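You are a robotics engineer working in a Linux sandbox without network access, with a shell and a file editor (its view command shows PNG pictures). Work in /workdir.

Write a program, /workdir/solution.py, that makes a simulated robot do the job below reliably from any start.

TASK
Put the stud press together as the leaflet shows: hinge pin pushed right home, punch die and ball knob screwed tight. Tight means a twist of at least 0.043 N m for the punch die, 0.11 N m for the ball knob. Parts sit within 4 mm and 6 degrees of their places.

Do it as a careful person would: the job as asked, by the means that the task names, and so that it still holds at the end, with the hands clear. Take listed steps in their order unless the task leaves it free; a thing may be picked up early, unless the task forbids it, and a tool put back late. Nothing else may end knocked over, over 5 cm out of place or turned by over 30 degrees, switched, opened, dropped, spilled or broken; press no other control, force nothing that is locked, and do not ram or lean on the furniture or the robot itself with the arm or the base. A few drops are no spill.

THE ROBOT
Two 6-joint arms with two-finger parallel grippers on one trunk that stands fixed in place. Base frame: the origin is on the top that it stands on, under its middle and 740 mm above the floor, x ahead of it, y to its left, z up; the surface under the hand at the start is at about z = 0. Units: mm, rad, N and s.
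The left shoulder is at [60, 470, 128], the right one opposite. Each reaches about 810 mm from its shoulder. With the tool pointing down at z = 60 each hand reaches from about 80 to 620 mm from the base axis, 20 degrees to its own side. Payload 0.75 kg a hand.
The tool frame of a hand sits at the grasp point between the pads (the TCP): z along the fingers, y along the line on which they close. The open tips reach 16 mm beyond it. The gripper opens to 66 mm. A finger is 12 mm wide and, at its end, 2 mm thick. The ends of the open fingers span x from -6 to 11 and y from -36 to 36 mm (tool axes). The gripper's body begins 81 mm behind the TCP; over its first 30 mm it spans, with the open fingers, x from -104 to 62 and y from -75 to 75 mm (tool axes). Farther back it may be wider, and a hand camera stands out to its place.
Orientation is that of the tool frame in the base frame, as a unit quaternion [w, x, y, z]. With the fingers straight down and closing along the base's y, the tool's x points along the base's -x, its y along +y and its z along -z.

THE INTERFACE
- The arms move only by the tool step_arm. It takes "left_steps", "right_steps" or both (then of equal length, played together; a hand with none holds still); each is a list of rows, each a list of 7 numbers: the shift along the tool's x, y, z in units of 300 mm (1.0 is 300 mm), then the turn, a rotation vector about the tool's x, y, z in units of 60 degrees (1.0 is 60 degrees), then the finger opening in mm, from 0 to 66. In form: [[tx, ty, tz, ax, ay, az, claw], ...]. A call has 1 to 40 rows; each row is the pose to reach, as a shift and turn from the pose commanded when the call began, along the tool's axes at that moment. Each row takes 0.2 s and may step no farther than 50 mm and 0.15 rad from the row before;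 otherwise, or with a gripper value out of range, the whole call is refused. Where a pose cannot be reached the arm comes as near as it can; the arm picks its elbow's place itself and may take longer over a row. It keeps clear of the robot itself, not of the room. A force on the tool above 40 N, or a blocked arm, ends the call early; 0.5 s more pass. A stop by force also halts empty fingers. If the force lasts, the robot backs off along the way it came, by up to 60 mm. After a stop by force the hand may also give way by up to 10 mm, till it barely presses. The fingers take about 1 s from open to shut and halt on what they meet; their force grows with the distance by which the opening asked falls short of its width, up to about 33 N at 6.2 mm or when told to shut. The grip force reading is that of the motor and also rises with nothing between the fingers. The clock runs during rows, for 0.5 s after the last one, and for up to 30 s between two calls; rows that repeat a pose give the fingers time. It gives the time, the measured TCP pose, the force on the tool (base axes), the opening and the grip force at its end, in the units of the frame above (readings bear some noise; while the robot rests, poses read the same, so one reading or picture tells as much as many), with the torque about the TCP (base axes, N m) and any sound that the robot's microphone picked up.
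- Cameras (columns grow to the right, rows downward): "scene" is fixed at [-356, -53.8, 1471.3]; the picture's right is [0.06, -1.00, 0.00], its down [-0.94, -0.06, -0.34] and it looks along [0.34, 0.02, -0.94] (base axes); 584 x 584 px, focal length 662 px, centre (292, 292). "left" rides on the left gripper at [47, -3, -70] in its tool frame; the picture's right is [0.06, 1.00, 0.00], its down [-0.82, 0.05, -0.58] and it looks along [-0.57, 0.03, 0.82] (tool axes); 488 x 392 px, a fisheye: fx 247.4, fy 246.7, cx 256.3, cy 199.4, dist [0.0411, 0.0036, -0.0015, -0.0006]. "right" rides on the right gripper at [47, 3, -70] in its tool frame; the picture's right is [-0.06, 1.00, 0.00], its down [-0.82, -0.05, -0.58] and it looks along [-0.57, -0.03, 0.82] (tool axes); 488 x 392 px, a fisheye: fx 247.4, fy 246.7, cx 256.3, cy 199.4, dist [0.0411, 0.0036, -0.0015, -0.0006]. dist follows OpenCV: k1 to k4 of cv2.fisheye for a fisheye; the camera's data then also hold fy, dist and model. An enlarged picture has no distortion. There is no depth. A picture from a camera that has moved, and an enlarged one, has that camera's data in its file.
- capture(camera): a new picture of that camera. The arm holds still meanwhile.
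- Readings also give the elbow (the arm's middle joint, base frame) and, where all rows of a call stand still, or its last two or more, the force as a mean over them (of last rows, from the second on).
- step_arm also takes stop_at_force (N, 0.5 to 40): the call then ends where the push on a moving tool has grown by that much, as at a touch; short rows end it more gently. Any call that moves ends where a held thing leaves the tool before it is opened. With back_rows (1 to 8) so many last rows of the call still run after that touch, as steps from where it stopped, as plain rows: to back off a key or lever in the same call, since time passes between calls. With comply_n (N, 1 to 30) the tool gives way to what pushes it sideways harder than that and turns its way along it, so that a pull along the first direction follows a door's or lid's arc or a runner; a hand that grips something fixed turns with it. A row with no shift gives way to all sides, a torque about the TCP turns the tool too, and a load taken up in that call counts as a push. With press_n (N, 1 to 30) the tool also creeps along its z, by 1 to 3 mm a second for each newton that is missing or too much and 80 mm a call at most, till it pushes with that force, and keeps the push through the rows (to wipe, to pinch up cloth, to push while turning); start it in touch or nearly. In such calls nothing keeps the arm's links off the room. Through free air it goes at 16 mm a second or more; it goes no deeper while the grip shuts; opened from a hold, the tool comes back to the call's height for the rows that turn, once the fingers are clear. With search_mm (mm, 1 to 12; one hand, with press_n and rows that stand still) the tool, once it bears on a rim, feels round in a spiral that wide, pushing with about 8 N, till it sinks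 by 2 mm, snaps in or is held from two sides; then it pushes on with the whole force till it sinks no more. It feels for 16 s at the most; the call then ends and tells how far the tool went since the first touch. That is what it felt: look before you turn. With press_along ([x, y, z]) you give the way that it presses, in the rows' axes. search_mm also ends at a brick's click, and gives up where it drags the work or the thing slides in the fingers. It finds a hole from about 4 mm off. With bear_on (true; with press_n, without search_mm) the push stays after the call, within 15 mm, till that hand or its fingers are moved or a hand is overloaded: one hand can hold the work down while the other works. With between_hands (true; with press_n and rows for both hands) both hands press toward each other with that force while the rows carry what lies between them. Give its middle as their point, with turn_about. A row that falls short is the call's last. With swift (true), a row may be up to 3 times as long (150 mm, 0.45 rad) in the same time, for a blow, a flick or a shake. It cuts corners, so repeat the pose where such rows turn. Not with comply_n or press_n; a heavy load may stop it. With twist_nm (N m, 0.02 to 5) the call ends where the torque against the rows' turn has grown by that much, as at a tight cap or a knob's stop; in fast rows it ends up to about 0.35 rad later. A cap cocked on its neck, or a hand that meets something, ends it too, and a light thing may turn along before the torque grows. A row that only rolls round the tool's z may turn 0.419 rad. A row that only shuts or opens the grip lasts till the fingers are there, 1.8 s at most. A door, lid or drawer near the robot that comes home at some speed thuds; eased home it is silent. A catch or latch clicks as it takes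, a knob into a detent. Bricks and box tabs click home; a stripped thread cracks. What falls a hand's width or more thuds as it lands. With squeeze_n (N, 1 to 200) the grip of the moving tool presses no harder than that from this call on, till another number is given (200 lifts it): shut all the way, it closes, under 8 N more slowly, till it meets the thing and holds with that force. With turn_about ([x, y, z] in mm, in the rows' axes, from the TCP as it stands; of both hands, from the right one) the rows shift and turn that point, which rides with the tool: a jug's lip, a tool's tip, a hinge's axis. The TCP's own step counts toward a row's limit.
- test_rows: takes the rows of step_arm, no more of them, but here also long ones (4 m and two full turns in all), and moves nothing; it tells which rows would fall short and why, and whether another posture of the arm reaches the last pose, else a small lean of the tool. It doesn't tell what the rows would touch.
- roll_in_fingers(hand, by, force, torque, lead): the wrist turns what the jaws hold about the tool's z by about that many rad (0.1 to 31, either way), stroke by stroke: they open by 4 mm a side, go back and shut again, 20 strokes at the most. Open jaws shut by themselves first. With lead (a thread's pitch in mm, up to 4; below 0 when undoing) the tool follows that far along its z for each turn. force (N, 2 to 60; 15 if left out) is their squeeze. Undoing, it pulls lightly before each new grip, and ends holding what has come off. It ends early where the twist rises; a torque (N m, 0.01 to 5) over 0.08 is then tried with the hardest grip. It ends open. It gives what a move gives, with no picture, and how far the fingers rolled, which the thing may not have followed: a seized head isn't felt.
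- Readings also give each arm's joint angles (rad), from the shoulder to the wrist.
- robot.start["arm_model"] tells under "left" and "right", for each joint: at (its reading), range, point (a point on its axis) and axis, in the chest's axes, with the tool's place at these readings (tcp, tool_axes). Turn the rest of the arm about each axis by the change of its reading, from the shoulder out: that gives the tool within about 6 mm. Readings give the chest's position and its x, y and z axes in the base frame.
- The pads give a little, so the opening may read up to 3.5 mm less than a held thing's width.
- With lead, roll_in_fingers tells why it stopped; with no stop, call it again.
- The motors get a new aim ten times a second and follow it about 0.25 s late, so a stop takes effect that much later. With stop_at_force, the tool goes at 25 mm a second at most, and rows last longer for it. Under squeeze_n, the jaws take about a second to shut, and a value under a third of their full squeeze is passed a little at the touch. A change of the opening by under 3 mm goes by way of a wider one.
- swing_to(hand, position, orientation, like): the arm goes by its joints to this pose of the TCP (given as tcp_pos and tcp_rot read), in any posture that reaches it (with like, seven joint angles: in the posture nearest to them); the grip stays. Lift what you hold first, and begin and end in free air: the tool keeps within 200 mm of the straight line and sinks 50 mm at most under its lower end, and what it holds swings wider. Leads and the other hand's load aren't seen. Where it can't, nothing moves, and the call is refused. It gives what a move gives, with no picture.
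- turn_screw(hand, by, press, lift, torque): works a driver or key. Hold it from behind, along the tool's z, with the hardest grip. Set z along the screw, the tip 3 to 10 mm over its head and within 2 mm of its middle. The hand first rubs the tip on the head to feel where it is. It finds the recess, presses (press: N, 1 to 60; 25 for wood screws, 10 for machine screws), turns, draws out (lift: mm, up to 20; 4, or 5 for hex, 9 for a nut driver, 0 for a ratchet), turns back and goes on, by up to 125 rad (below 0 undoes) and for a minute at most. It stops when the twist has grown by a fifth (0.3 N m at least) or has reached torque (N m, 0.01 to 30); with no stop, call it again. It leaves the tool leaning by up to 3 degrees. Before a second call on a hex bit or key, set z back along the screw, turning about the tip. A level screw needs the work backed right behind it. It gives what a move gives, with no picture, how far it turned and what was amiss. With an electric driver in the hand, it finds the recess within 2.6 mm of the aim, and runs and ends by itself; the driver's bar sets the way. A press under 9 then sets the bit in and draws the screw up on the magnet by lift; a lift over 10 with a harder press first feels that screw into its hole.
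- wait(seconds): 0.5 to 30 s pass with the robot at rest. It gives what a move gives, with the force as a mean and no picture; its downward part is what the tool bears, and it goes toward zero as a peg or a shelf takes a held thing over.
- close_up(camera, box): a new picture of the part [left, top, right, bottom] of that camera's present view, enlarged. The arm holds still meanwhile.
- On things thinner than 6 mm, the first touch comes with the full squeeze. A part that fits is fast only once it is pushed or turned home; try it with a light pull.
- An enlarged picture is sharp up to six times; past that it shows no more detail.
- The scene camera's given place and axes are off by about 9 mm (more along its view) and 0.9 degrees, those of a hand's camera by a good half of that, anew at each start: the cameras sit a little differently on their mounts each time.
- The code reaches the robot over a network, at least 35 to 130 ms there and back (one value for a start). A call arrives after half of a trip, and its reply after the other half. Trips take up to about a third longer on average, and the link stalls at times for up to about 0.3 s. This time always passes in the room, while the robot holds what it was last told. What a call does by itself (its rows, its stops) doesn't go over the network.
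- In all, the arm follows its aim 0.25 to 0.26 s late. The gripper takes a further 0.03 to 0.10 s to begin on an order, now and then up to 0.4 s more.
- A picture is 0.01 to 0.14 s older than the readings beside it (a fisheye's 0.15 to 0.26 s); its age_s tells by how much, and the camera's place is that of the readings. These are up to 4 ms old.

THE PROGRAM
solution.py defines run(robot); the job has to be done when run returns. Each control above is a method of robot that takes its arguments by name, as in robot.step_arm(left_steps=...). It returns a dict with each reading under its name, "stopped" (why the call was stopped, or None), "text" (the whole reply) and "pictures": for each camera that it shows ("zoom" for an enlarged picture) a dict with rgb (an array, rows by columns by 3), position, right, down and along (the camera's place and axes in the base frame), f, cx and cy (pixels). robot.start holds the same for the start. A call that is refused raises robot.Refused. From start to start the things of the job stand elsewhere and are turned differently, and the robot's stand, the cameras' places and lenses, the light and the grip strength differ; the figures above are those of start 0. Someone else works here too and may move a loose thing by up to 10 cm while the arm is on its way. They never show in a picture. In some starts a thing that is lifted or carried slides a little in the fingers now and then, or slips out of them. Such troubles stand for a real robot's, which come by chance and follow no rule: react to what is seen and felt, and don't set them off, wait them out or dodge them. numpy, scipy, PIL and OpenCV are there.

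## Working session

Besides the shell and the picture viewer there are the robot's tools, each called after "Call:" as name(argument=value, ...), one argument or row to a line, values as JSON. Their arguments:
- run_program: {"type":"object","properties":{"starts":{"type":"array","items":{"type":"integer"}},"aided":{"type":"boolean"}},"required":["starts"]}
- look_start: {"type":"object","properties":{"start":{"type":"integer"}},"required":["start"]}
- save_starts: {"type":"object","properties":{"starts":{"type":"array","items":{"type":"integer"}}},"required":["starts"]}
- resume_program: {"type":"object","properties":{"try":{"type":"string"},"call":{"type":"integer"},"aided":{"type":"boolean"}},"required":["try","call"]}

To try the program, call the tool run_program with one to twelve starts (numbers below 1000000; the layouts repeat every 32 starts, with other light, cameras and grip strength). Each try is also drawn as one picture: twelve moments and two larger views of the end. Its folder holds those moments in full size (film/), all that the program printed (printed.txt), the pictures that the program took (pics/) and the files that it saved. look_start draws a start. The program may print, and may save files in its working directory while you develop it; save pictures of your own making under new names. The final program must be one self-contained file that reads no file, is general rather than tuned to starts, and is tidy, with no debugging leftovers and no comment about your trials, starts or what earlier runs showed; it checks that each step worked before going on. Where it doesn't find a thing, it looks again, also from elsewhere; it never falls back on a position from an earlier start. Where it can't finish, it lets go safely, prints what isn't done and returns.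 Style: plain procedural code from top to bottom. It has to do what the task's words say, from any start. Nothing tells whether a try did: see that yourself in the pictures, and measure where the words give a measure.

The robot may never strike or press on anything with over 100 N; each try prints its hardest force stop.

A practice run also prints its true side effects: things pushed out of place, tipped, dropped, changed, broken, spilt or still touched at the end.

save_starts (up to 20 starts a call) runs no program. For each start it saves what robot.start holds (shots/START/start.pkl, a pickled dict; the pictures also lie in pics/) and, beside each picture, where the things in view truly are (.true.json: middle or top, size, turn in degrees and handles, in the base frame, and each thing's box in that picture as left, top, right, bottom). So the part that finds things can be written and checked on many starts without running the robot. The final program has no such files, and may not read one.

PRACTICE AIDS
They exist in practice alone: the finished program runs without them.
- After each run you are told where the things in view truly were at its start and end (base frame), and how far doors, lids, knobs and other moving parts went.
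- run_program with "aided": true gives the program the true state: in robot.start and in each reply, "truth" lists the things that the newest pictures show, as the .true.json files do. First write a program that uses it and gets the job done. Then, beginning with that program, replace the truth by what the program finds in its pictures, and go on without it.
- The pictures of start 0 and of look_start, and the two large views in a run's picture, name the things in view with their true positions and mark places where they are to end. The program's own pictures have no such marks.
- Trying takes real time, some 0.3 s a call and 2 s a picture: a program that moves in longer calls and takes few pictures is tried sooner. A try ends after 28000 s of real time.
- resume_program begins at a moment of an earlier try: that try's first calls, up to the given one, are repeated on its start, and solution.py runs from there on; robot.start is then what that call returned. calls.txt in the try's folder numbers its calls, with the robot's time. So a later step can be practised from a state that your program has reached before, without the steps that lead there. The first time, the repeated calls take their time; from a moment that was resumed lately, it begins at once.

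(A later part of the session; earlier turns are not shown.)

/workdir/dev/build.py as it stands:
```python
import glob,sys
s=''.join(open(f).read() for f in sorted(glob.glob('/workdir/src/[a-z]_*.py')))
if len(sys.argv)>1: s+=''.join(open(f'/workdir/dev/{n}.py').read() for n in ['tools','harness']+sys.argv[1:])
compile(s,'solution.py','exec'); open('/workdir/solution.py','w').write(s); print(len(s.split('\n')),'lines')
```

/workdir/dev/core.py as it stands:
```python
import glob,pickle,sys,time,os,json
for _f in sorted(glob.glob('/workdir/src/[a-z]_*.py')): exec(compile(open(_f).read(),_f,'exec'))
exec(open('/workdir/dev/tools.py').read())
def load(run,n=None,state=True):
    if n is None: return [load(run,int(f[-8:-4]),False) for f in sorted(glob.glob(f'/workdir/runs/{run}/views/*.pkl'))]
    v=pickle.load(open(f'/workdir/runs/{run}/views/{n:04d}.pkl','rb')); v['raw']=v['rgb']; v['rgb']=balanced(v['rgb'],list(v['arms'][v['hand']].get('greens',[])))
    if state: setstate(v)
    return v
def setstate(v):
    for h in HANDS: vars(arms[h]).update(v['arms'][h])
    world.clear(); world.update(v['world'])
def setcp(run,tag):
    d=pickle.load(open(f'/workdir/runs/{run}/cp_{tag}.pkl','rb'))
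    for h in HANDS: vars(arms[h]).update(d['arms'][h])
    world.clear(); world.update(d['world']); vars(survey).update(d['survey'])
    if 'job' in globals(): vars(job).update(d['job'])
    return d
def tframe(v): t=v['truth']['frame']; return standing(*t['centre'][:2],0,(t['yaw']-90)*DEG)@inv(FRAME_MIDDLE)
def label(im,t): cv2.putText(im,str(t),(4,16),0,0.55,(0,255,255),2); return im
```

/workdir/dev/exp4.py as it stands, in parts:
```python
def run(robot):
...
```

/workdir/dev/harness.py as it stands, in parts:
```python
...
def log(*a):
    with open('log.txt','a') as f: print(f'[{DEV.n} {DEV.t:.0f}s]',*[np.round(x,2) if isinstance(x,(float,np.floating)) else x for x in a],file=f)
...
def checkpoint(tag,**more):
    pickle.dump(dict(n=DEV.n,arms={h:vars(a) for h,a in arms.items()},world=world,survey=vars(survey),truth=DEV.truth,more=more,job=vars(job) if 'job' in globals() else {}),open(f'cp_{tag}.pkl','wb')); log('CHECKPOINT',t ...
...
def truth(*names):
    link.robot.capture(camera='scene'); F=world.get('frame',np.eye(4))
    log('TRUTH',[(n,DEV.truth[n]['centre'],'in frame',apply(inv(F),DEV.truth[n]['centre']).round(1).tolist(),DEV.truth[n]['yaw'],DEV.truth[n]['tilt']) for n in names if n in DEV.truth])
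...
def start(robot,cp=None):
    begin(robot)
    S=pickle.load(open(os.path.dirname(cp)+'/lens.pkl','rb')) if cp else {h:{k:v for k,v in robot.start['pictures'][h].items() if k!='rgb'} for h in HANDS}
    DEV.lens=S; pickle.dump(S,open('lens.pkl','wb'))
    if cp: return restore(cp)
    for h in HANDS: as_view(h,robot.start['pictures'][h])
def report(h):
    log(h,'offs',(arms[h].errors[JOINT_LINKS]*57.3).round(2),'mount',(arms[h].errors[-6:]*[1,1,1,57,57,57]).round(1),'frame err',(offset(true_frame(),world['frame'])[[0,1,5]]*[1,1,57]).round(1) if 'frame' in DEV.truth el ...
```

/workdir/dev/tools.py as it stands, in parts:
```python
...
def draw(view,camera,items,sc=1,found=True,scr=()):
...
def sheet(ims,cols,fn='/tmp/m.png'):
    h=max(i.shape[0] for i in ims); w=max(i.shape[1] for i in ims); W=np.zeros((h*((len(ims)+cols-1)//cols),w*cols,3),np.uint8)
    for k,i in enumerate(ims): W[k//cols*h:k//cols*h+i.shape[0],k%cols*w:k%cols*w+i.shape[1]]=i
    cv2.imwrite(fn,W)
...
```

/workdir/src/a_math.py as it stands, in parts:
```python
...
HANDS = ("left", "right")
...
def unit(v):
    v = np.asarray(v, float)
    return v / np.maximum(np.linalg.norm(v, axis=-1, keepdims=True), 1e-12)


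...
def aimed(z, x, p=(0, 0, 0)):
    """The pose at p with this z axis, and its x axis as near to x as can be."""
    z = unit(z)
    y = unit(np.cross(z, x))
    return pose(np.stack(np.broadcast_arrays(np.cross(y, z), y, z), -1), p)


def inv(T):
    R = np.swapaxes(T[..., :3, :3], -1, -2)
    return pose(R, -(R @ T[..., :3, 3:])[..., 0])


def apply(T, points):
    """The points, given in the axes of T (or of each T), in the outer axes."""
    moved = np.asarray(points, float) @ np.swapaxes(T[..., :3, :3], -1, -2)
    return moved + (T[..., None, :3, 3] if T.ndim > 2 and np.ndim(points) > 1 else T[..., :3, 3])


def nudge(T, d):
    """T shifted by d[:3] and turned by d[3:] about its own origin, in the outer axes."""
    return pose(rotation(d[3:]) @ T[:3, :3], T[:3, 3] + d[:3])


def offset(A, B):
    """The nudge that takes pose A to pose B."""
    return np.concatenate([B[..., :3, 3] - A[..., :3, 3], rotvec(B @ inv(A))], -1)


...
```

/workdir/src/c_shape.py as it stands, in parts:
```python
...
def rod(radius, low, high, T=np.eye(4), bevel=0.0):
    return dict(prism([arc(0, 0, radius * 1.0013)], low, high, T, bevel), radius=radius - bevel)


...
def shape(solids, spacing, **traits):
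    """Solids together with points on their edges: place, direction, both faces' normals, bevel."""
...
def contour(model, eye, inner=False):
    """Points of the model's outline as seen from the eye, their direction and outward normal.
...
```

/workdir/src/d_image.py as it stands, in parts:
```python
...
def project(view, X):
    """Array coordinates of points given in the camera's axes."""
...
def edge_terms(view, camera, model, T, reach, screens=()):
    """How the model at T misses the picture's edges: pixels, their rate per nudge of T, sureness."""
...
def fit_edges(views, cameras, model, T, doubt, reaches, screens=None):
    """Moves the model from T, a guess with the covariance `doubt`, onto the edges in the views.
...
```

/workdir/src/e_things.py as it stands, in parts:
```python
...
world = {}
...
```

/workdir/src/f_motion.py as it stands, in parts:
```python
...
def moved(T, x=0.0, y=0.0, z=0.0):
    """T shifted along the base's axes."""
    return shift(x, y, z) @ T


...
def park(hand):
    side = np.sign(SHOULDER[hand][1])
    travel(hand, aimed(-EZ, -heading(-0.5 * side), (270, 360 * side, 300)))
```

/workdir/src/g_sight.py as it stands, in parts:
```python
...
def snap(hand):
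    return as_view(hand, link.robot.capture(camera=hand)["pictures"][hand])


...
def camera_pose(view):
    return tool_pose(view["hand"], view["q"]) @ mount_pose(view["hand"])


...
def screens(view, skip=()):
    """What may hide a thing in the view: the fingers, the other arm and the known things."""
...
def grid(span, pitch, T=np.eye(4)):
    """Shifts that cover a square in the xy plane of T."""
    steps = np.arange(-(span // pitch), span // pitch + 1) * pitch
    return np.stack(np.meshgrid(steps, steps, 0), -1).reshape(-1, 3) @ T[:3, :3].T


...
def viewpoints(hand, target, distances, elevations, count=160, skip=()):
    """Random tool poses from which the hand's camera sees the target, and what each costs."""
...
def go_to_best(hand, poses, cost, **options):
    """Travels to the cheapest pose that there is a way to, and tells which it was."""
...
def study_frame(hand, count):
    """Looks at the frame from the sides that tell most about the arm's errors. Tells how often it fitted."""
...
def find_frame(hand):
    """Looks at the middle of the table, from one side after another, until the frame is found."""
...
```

View /tmp/m1.png

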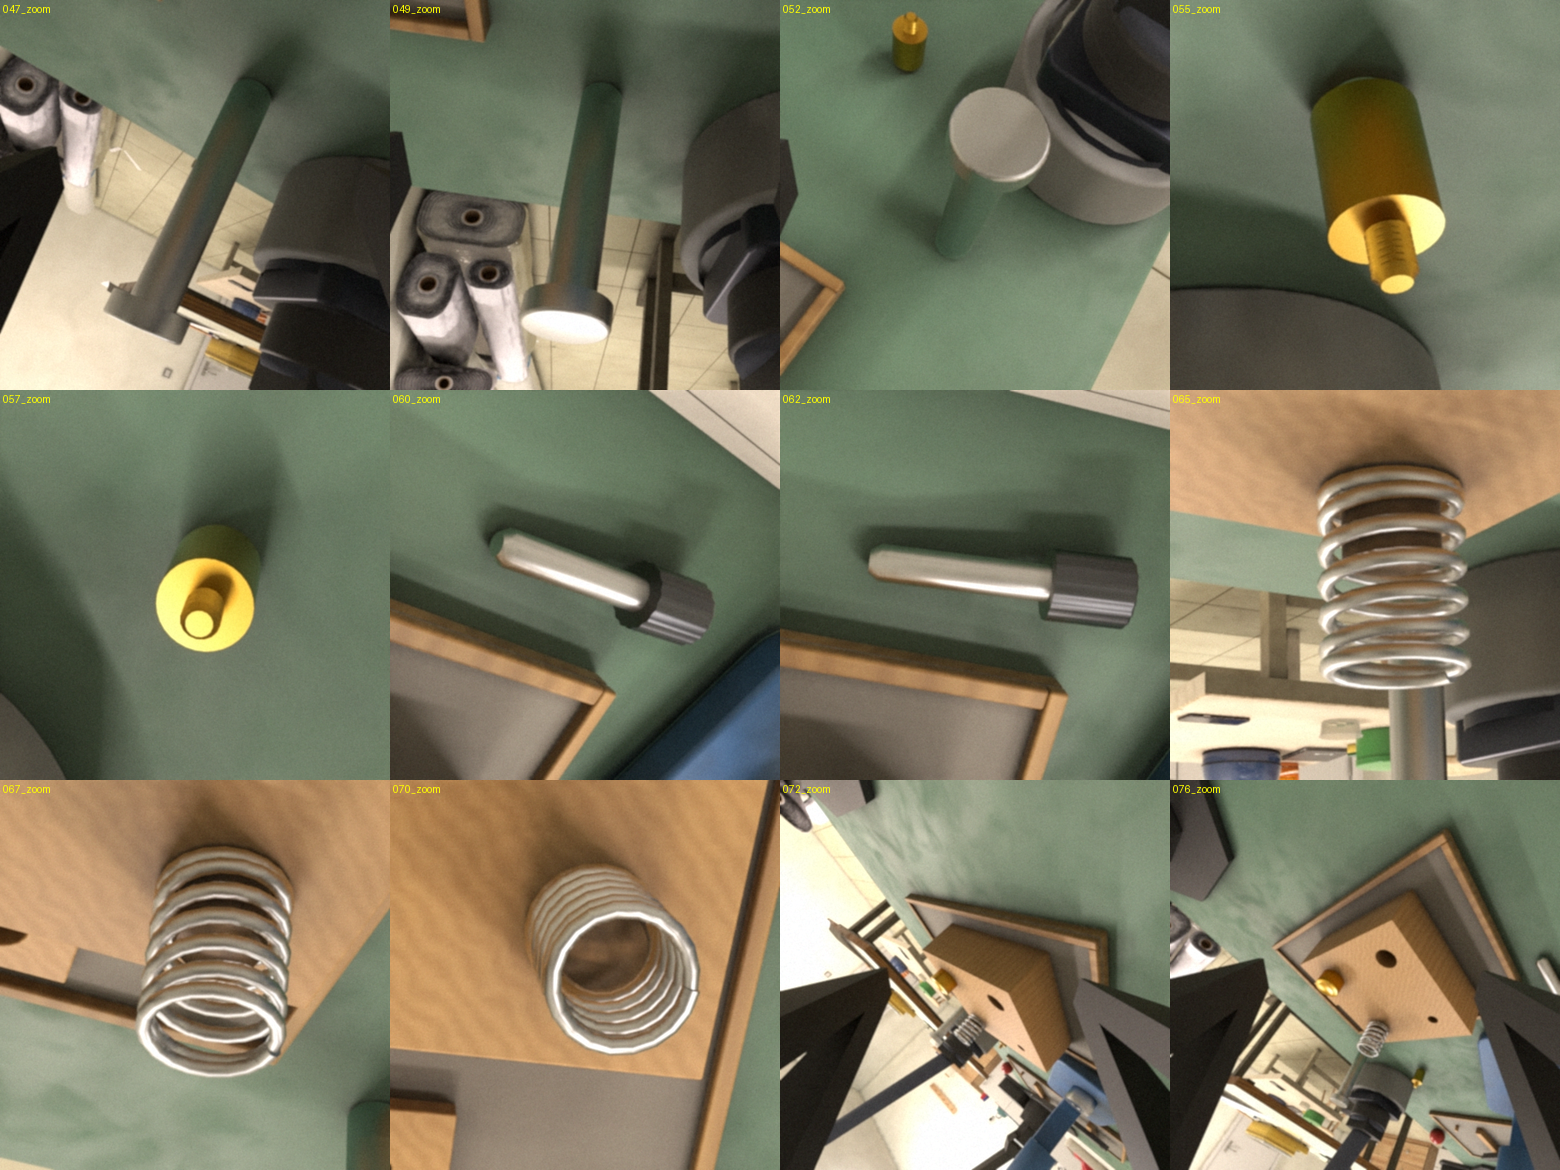

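View /tmp/m2.png

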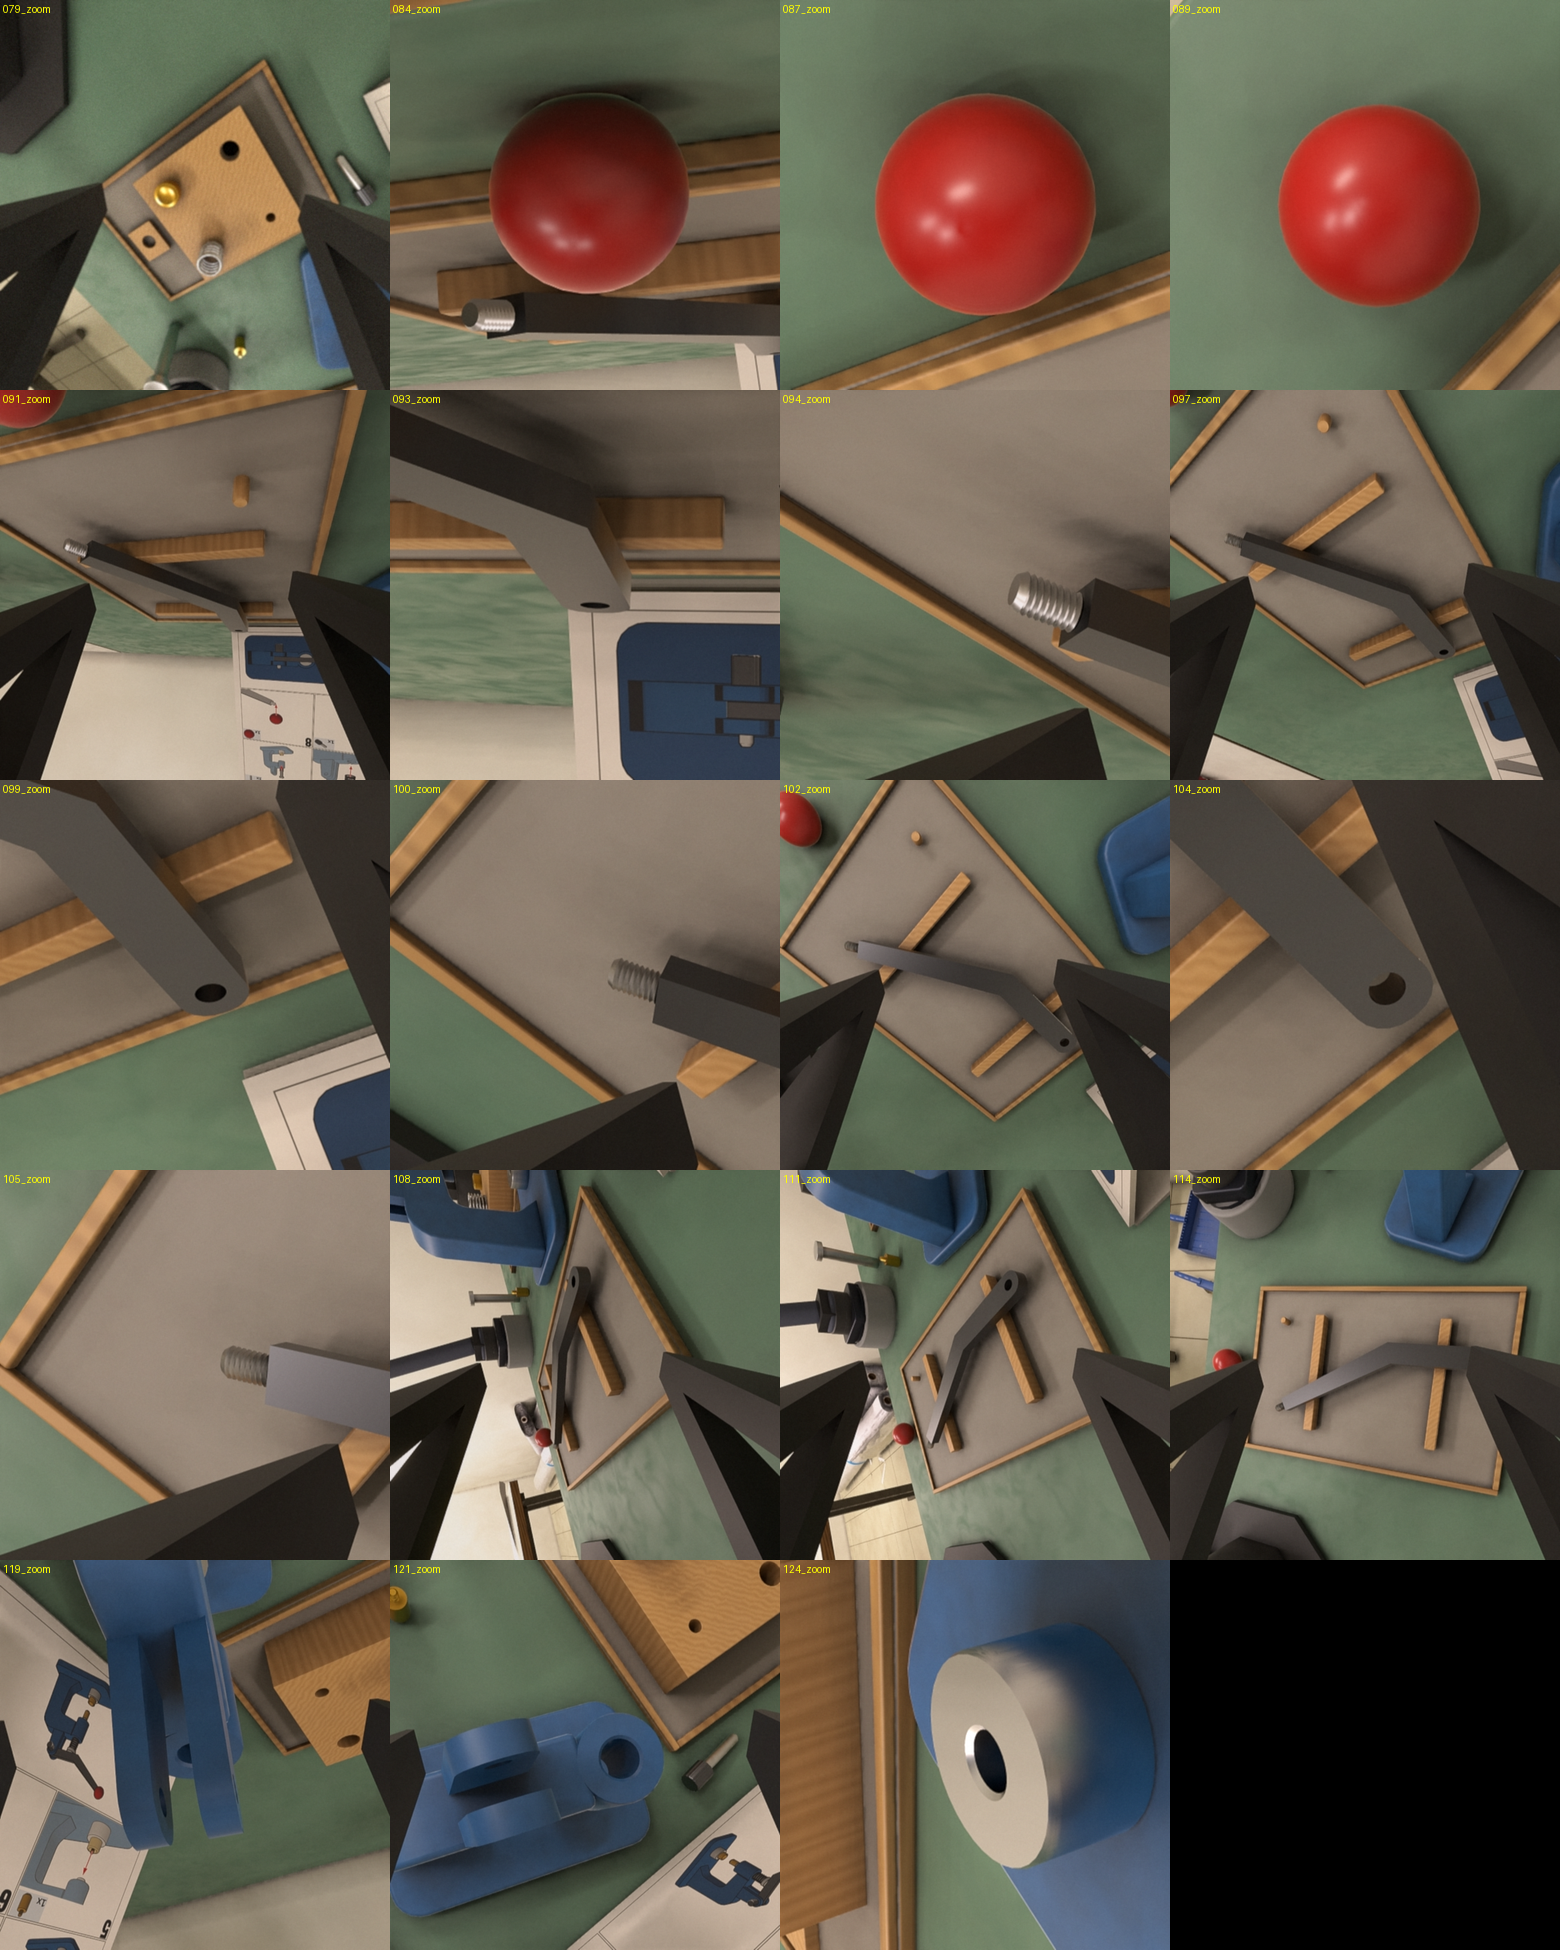

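```bash
cd /workdir && python3 - <<'E'
import json,glob,collections
S=collections.defaultdict(set)
for f in glob.glob('shots/*/pics/000_scene.true.json'):
    d=json.load(open(f))
    for t in (d if isinstance(d,list) else d['things']): S[t['name']].add(tuple(t['size']))
for k,v in S.items(): print(k,v)
E
cat > dev/dimfit.py <<'E'
exec(open('/workdir/dev/core.py').read())
def dimfit(views,make,p0,T,doubt,sig=None,show=None,camdoubt=(0.7,0.002),big=(24,16,11,8,6,4,3),sc=1):
    """alternates pose fit and dimension fit (numeric derivative by nearest contour point)"""
    from scipy.spatial import cKDTree
    p=np.array(p0,float); cams=[camera_pose(v) for v in views]; m=make(*p)
    Ts=[]
    for v,c in zip(views,cams):
        Tk=T
        best=None
        for d in grid(12,6,aimed(T[:3,3]-c[:3,3],(0.3,.5,.7))):
            r=fit_edges([v],[c],m,moved(T,*d),doubt,big[2:],[screens(v,list(world))])
            if best is None or r[2]>best[2]: best=r
        Ts.append(best[0])
    # common pose by triangulation
    A=np.linalg.inv(doubt)*1e-2; b=np.zeros(6)
    for v,c,Tk in zip(views,cams,Ts):
        g=fit_edges([v],[c],m,Tk,doubt,[3],[screens(v,list(world))])[1]; W=np.linalg.solve(np.eye(6)+g@np.diag([.5]*3+[.003]*3)**2,g); A=A+W; b=b+W@offset(T,Tk)
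    T=nudge(T,np.linalg.solve(A,b)); print('pose',T[:3,3],T[:3,2],[offset(T,Tk)[:3].round(1) for Tk in Ts])
    sig=np.ones(len(p))*2 if sig is None else np.array(sig,float)
    Ts=[fit_edges([v],[c],m,T,np.diag([1.5]*3+[.01]*3)**2,big,[screens(v,list(world))])[0] for v,c in zip(views,cams)]
    for reach in (8,6,5,4,3,3):
        m=make(*p); n=len(p); K=len(views); N=n+6*K+6
        A=np.zeros((N,N)); b=np.zeros(N); A[:n,:n]=np.diag(1/sig**2); b[:n]=(np.array(p0)-p)/sig**2
        A[-6:,-6:]=np.linalg.inv(doubt); rs=[]
        for k,(v,c) in enumerate(zip(views,cams)):
            miss,rate,sure,e=edge_terms(v,c,m,Ts[k],reach,screens(v,list(world)))
            def cont(mm):
                P,al,out=contour(mm,apply(inv(Ts[k]),c[:3,3]),mm.get('inner',False)); X=inv(c)@Ts[k]
                uv=project(v,apply(X,P)); run=project(v,apply(X,P+.1*al))-uv; st=project(v,apply(X,P+.1*out))-uv
                nn=unit(np.stack([-run[:,1],run[:,0]],1)); nn*=np.sign((nn*st).sum(1))[:,None]; return uv,nn
            uv,nn=cont(m); i0=cKDTree(uv).query(e)[1]; u0,n0=uv[i0],nn[i0]; J=np.zeros((len(miss),N))
            for j in range(n):
                q=p.copy(); q[j]+=.1; u1,n1=cont(make(*q)); i1=cKDTree(np.hstack([u1,n1*20])).query(np.hstack([u0,n0*20]))[1]
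                J[:,j]=np.clip(((u1[i1]-u0)*n1[i1]).sum(1)/.1,-15,15)
            J[:,n+6*k:n+6*k+6]=rate; w=sure/(1+(miss/(reach/3))**2)**1.5; w*=min(1,60/w.sum())
            A+=(J*w[:,None]).T@J; b+=J.T@(w*miss); rs.append(float(np.sqrt((w*miss**2).sum()/w.sum()).round(2)))
            D=np.zeros((6,N)); D[:,n+6*k:n+6*k+6]=np.eye(6); D[:,-6:]=-np.eye(6); W=np.diag(1/np.array([camdoubt[0]]*3+[camdoubt[1]]*3)**2)
            A+=D.T@W@D; b+=D.T@W@(-offset(T,Ts[k]))
        x=np.linalg.solve(A,b); p+=x[:n]; Ts=[nudge(Tk,x[n+6*k:n+6*k+6]) for k,Tk in enumerate(Ts)]; T=nudge(T,x[-6:])
    print('p',p,'+-',np.sqrt(np.diag(np.linalg.inv(A)))[:n],'rms',rs,'T',T[:3,3],T[:3,2])
    m=make(*p); return [draw(v,c,[(m,Tk)],sc,scr=screens(v,list(world))) for v,c,Tk in zip(views,cams,Ts)],T
E
cat > /tmp/a.py <<'E'
exec(open('/workdir/dev/dimfit.py').read())
R='013_start2'; ims=[]
UP=np.diag([6,6,1,1e-3,1e-3,1e-3])**2
V=lambda *n:[load(R,k) for k in n]
v=V(32,34,36); ims+=dimfit(v,lambda r,R,h,H:shape([rod(r,0,h,bevel=.8),rod(R,h,H,bevel=.6)],1.5,inner=True),[8,13.5,88,96],world['ram'],UP)[0]
v=V(38,40); ims+=dimfit(v,lambda r,R,h,H:shape([rod(R,0,h,bevel=.2),rod(r,h,H,bevel=.8)],1,inner=True),[3,7.5,21,30],world['punch'],UP)[0]
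v=V(42,44); ims+=dimfit(v,lambda r,R,h,H:shape([rod(r,0,h,bevel=2),rod(R,h,H,bevel=.6)],1,inner=True),[4,8,38,56],world['pin'],np.diag([6,6,2,.1,.1,.1])**2)[0]
v=V(62,64,66); ims+=dimfit(v,lambda r:shape([rod(r,-r,r,bevel=r-.01)],1),[16.5],world['knob'],np.diag([6,6,3,1e-3,1e-3,1e-3])**2)[0]
sheet(ims,4)
E
python3 /tmp/a.py
```

```text
stud press frame {(104.0, 180.0, 211.0)}
cup die {(22.0, 22.0, 29.0)}
return spring {(23.0, 22.0, 30.0)}
ram {(27.0, 27.0, 96.0)}
press lever {(10.0, 59.0, 215.0)}
hinge pin {(16.0, 16.0, 56.0)}
punch die {(15.0, 15.0, 30.0)}
ball knob {(33.0, 33.0, 31.0)}
stud press leaflet {(420.0, 193.0, 265.0)}
die tray {(160.0, 225.0, 58.0)}
lever tray {(190.0, 280.0, 18.0)}
pose [36.51 89.24  0.16] [0. 0. 1.] [array([ 0.7, -0.1, -0.3]), array([-0.4,  0.1, -0.2]), array([-0.3,  0.2,  0.6])]
p [ 8.   13.64 87.57 96.1 ] +- [0.04 0.06 0.38 0.4 ] rms [0.29, 0.34, 0.51] T [36.34 88.91 -0.18] [0. 0. 1.]
pose [91.77 38.35 -2.41] [-0.  0.  1.] [array([2.2, 1.9, 0.1]), array([-1.1, -0.9,  1.8])]
p [ 3.27  7.59 21.69 30.78] +- [0.08 0.09 0.52 0.5 ] rms [0.52, 0.71] T [91.02 37.86 -5.46] [0. 0. 1.]
pose [305.08 178.21   0.85] [ 0.18 -0.97  0.16] [array([0.2, 2.4, 1.3]), array([ 0.9, -1.8,  2.7])]
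p [ 3.44  7.34 38.75 56.27] +- [0.03 0.07 0.28 0.43] rms [0.74, 0.62] T [305.23 178.36  -0.36] [ 0.13 -0.98  0.17]
pose [   0.8  -201.54   13.46] [-0.  0.  1.] [array([-3. ,  0.4,  0.6]), array([-0.6,  0.6,  1.4]), array([-0.2,  0.2,  1.5])]
p [16.67] +- [0.02] rms [0.54, 0.55, 0.36] T [   0.79 -201.54   13.55] [-0. -0.  1.]
```

View /tmp/m.png

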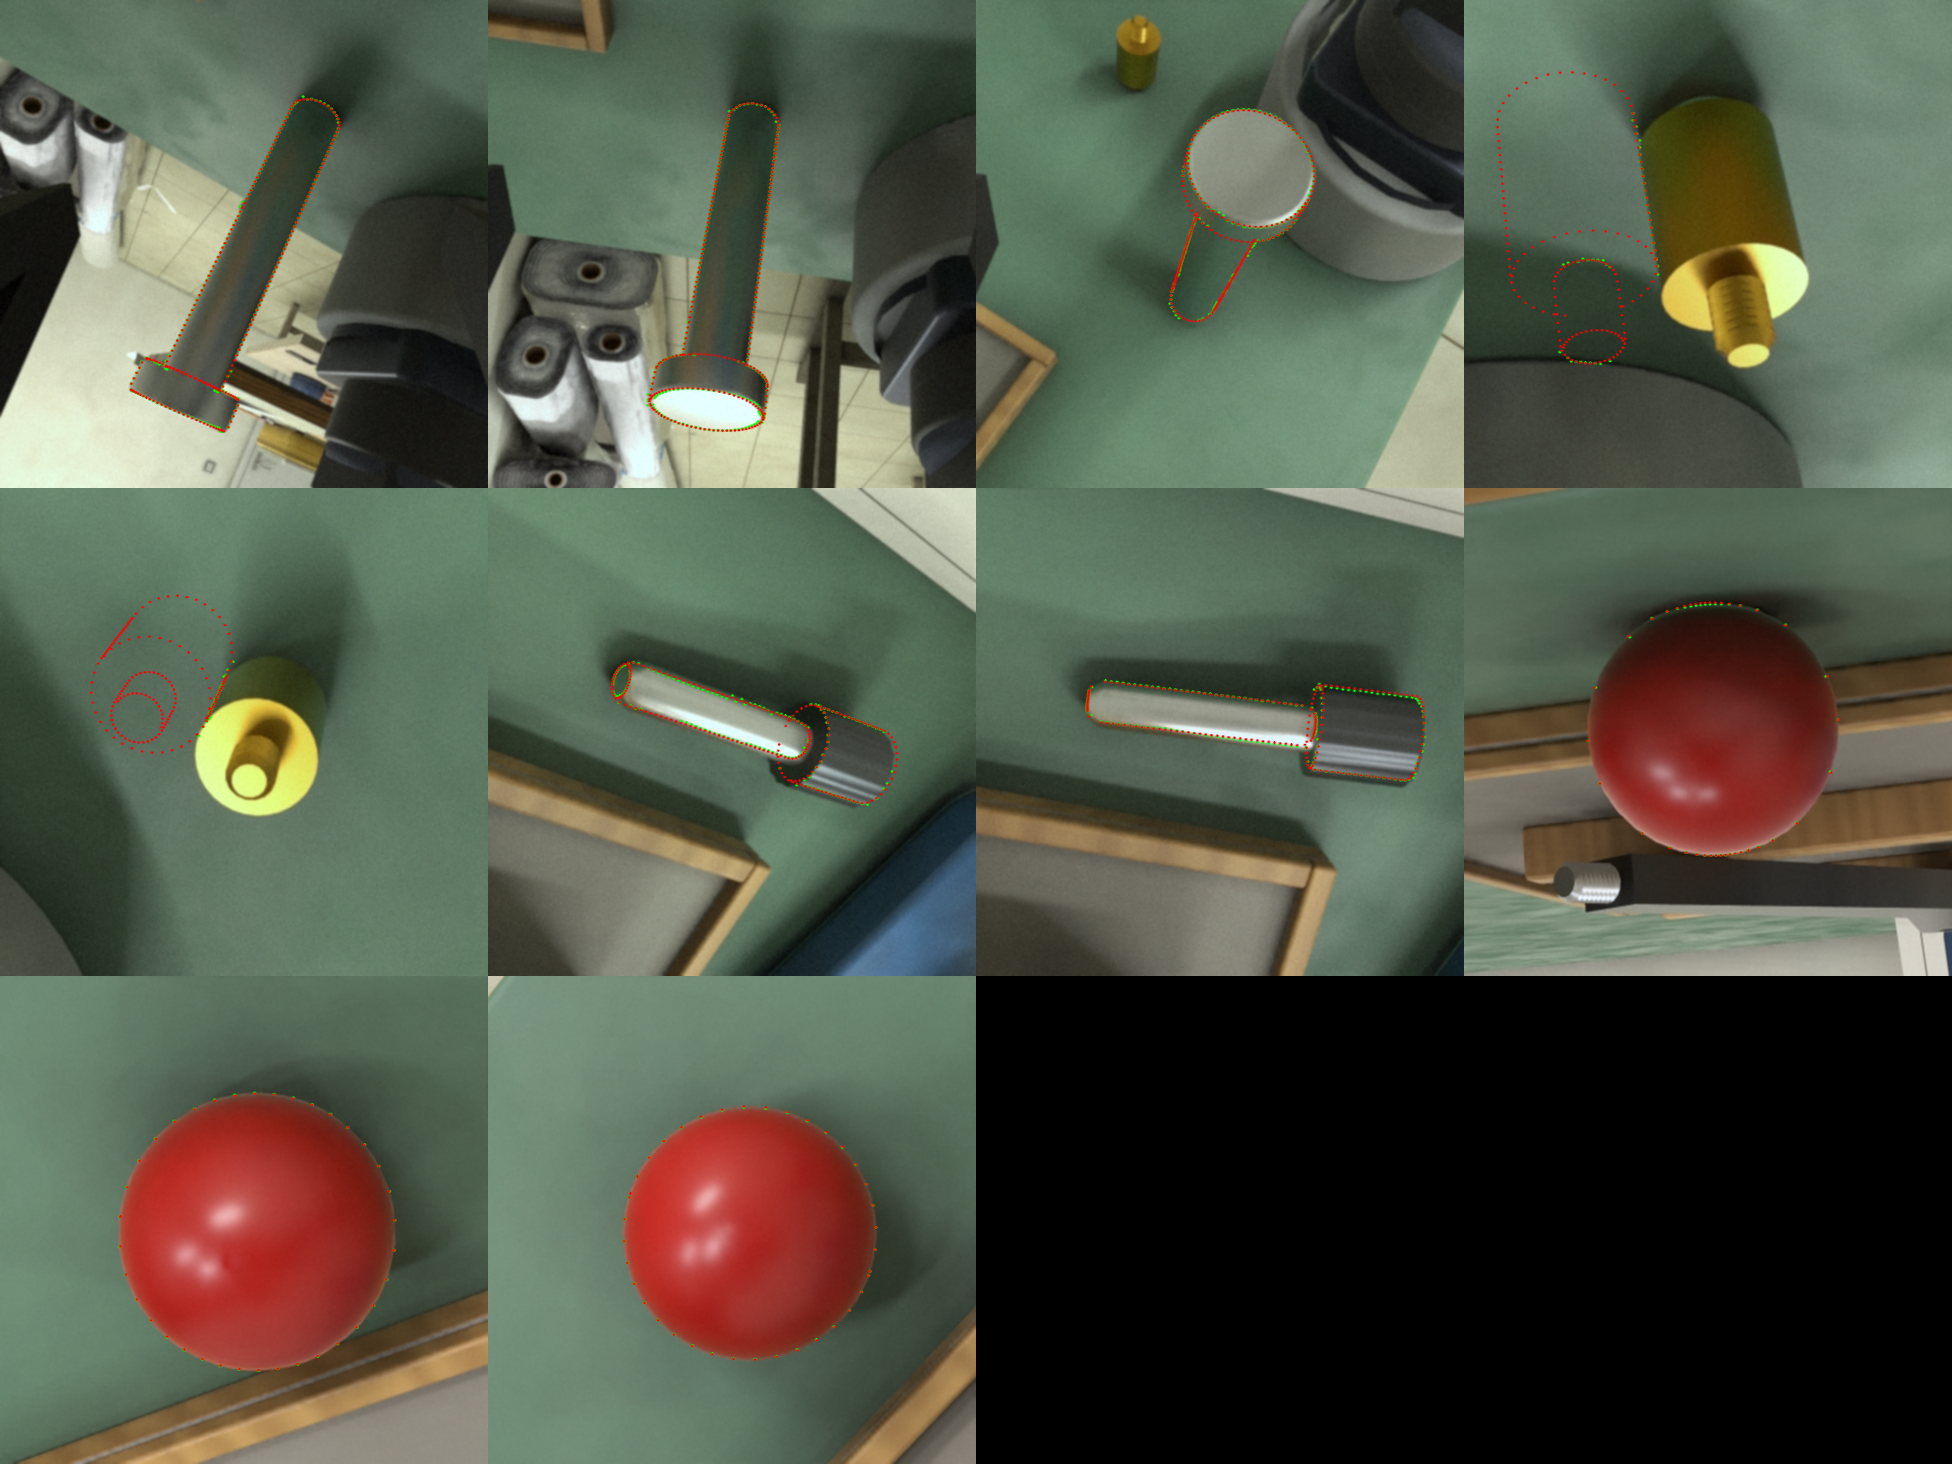

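```bash
cd /workdir && cat > dev/exp5.py <<'E'
SPOTS={"left":[(50,130),(250,140),(240,330),(40,320)],"right":[(10,-110),(20,-270),(230,-290),(240,-130)]}
def run(robot):
    start(robot); park('right'); find_frame('left')
    for h in HANDS:
        study_frame(h,6); report(h)
        for x,y in SPOTS[h]:
            try:
                go_to_best(h,*viewpoints(h,np.array([x,y,20]),(270,320),(60,88),300),rest=2); snap(h); log('spot',x,y)
            except Setback as e: log('spot',x,y,e)
        park(h)
    truth(); checkpoint('cal')
E
python3 dev/build.py exp5
```

```text
1186 lines
```

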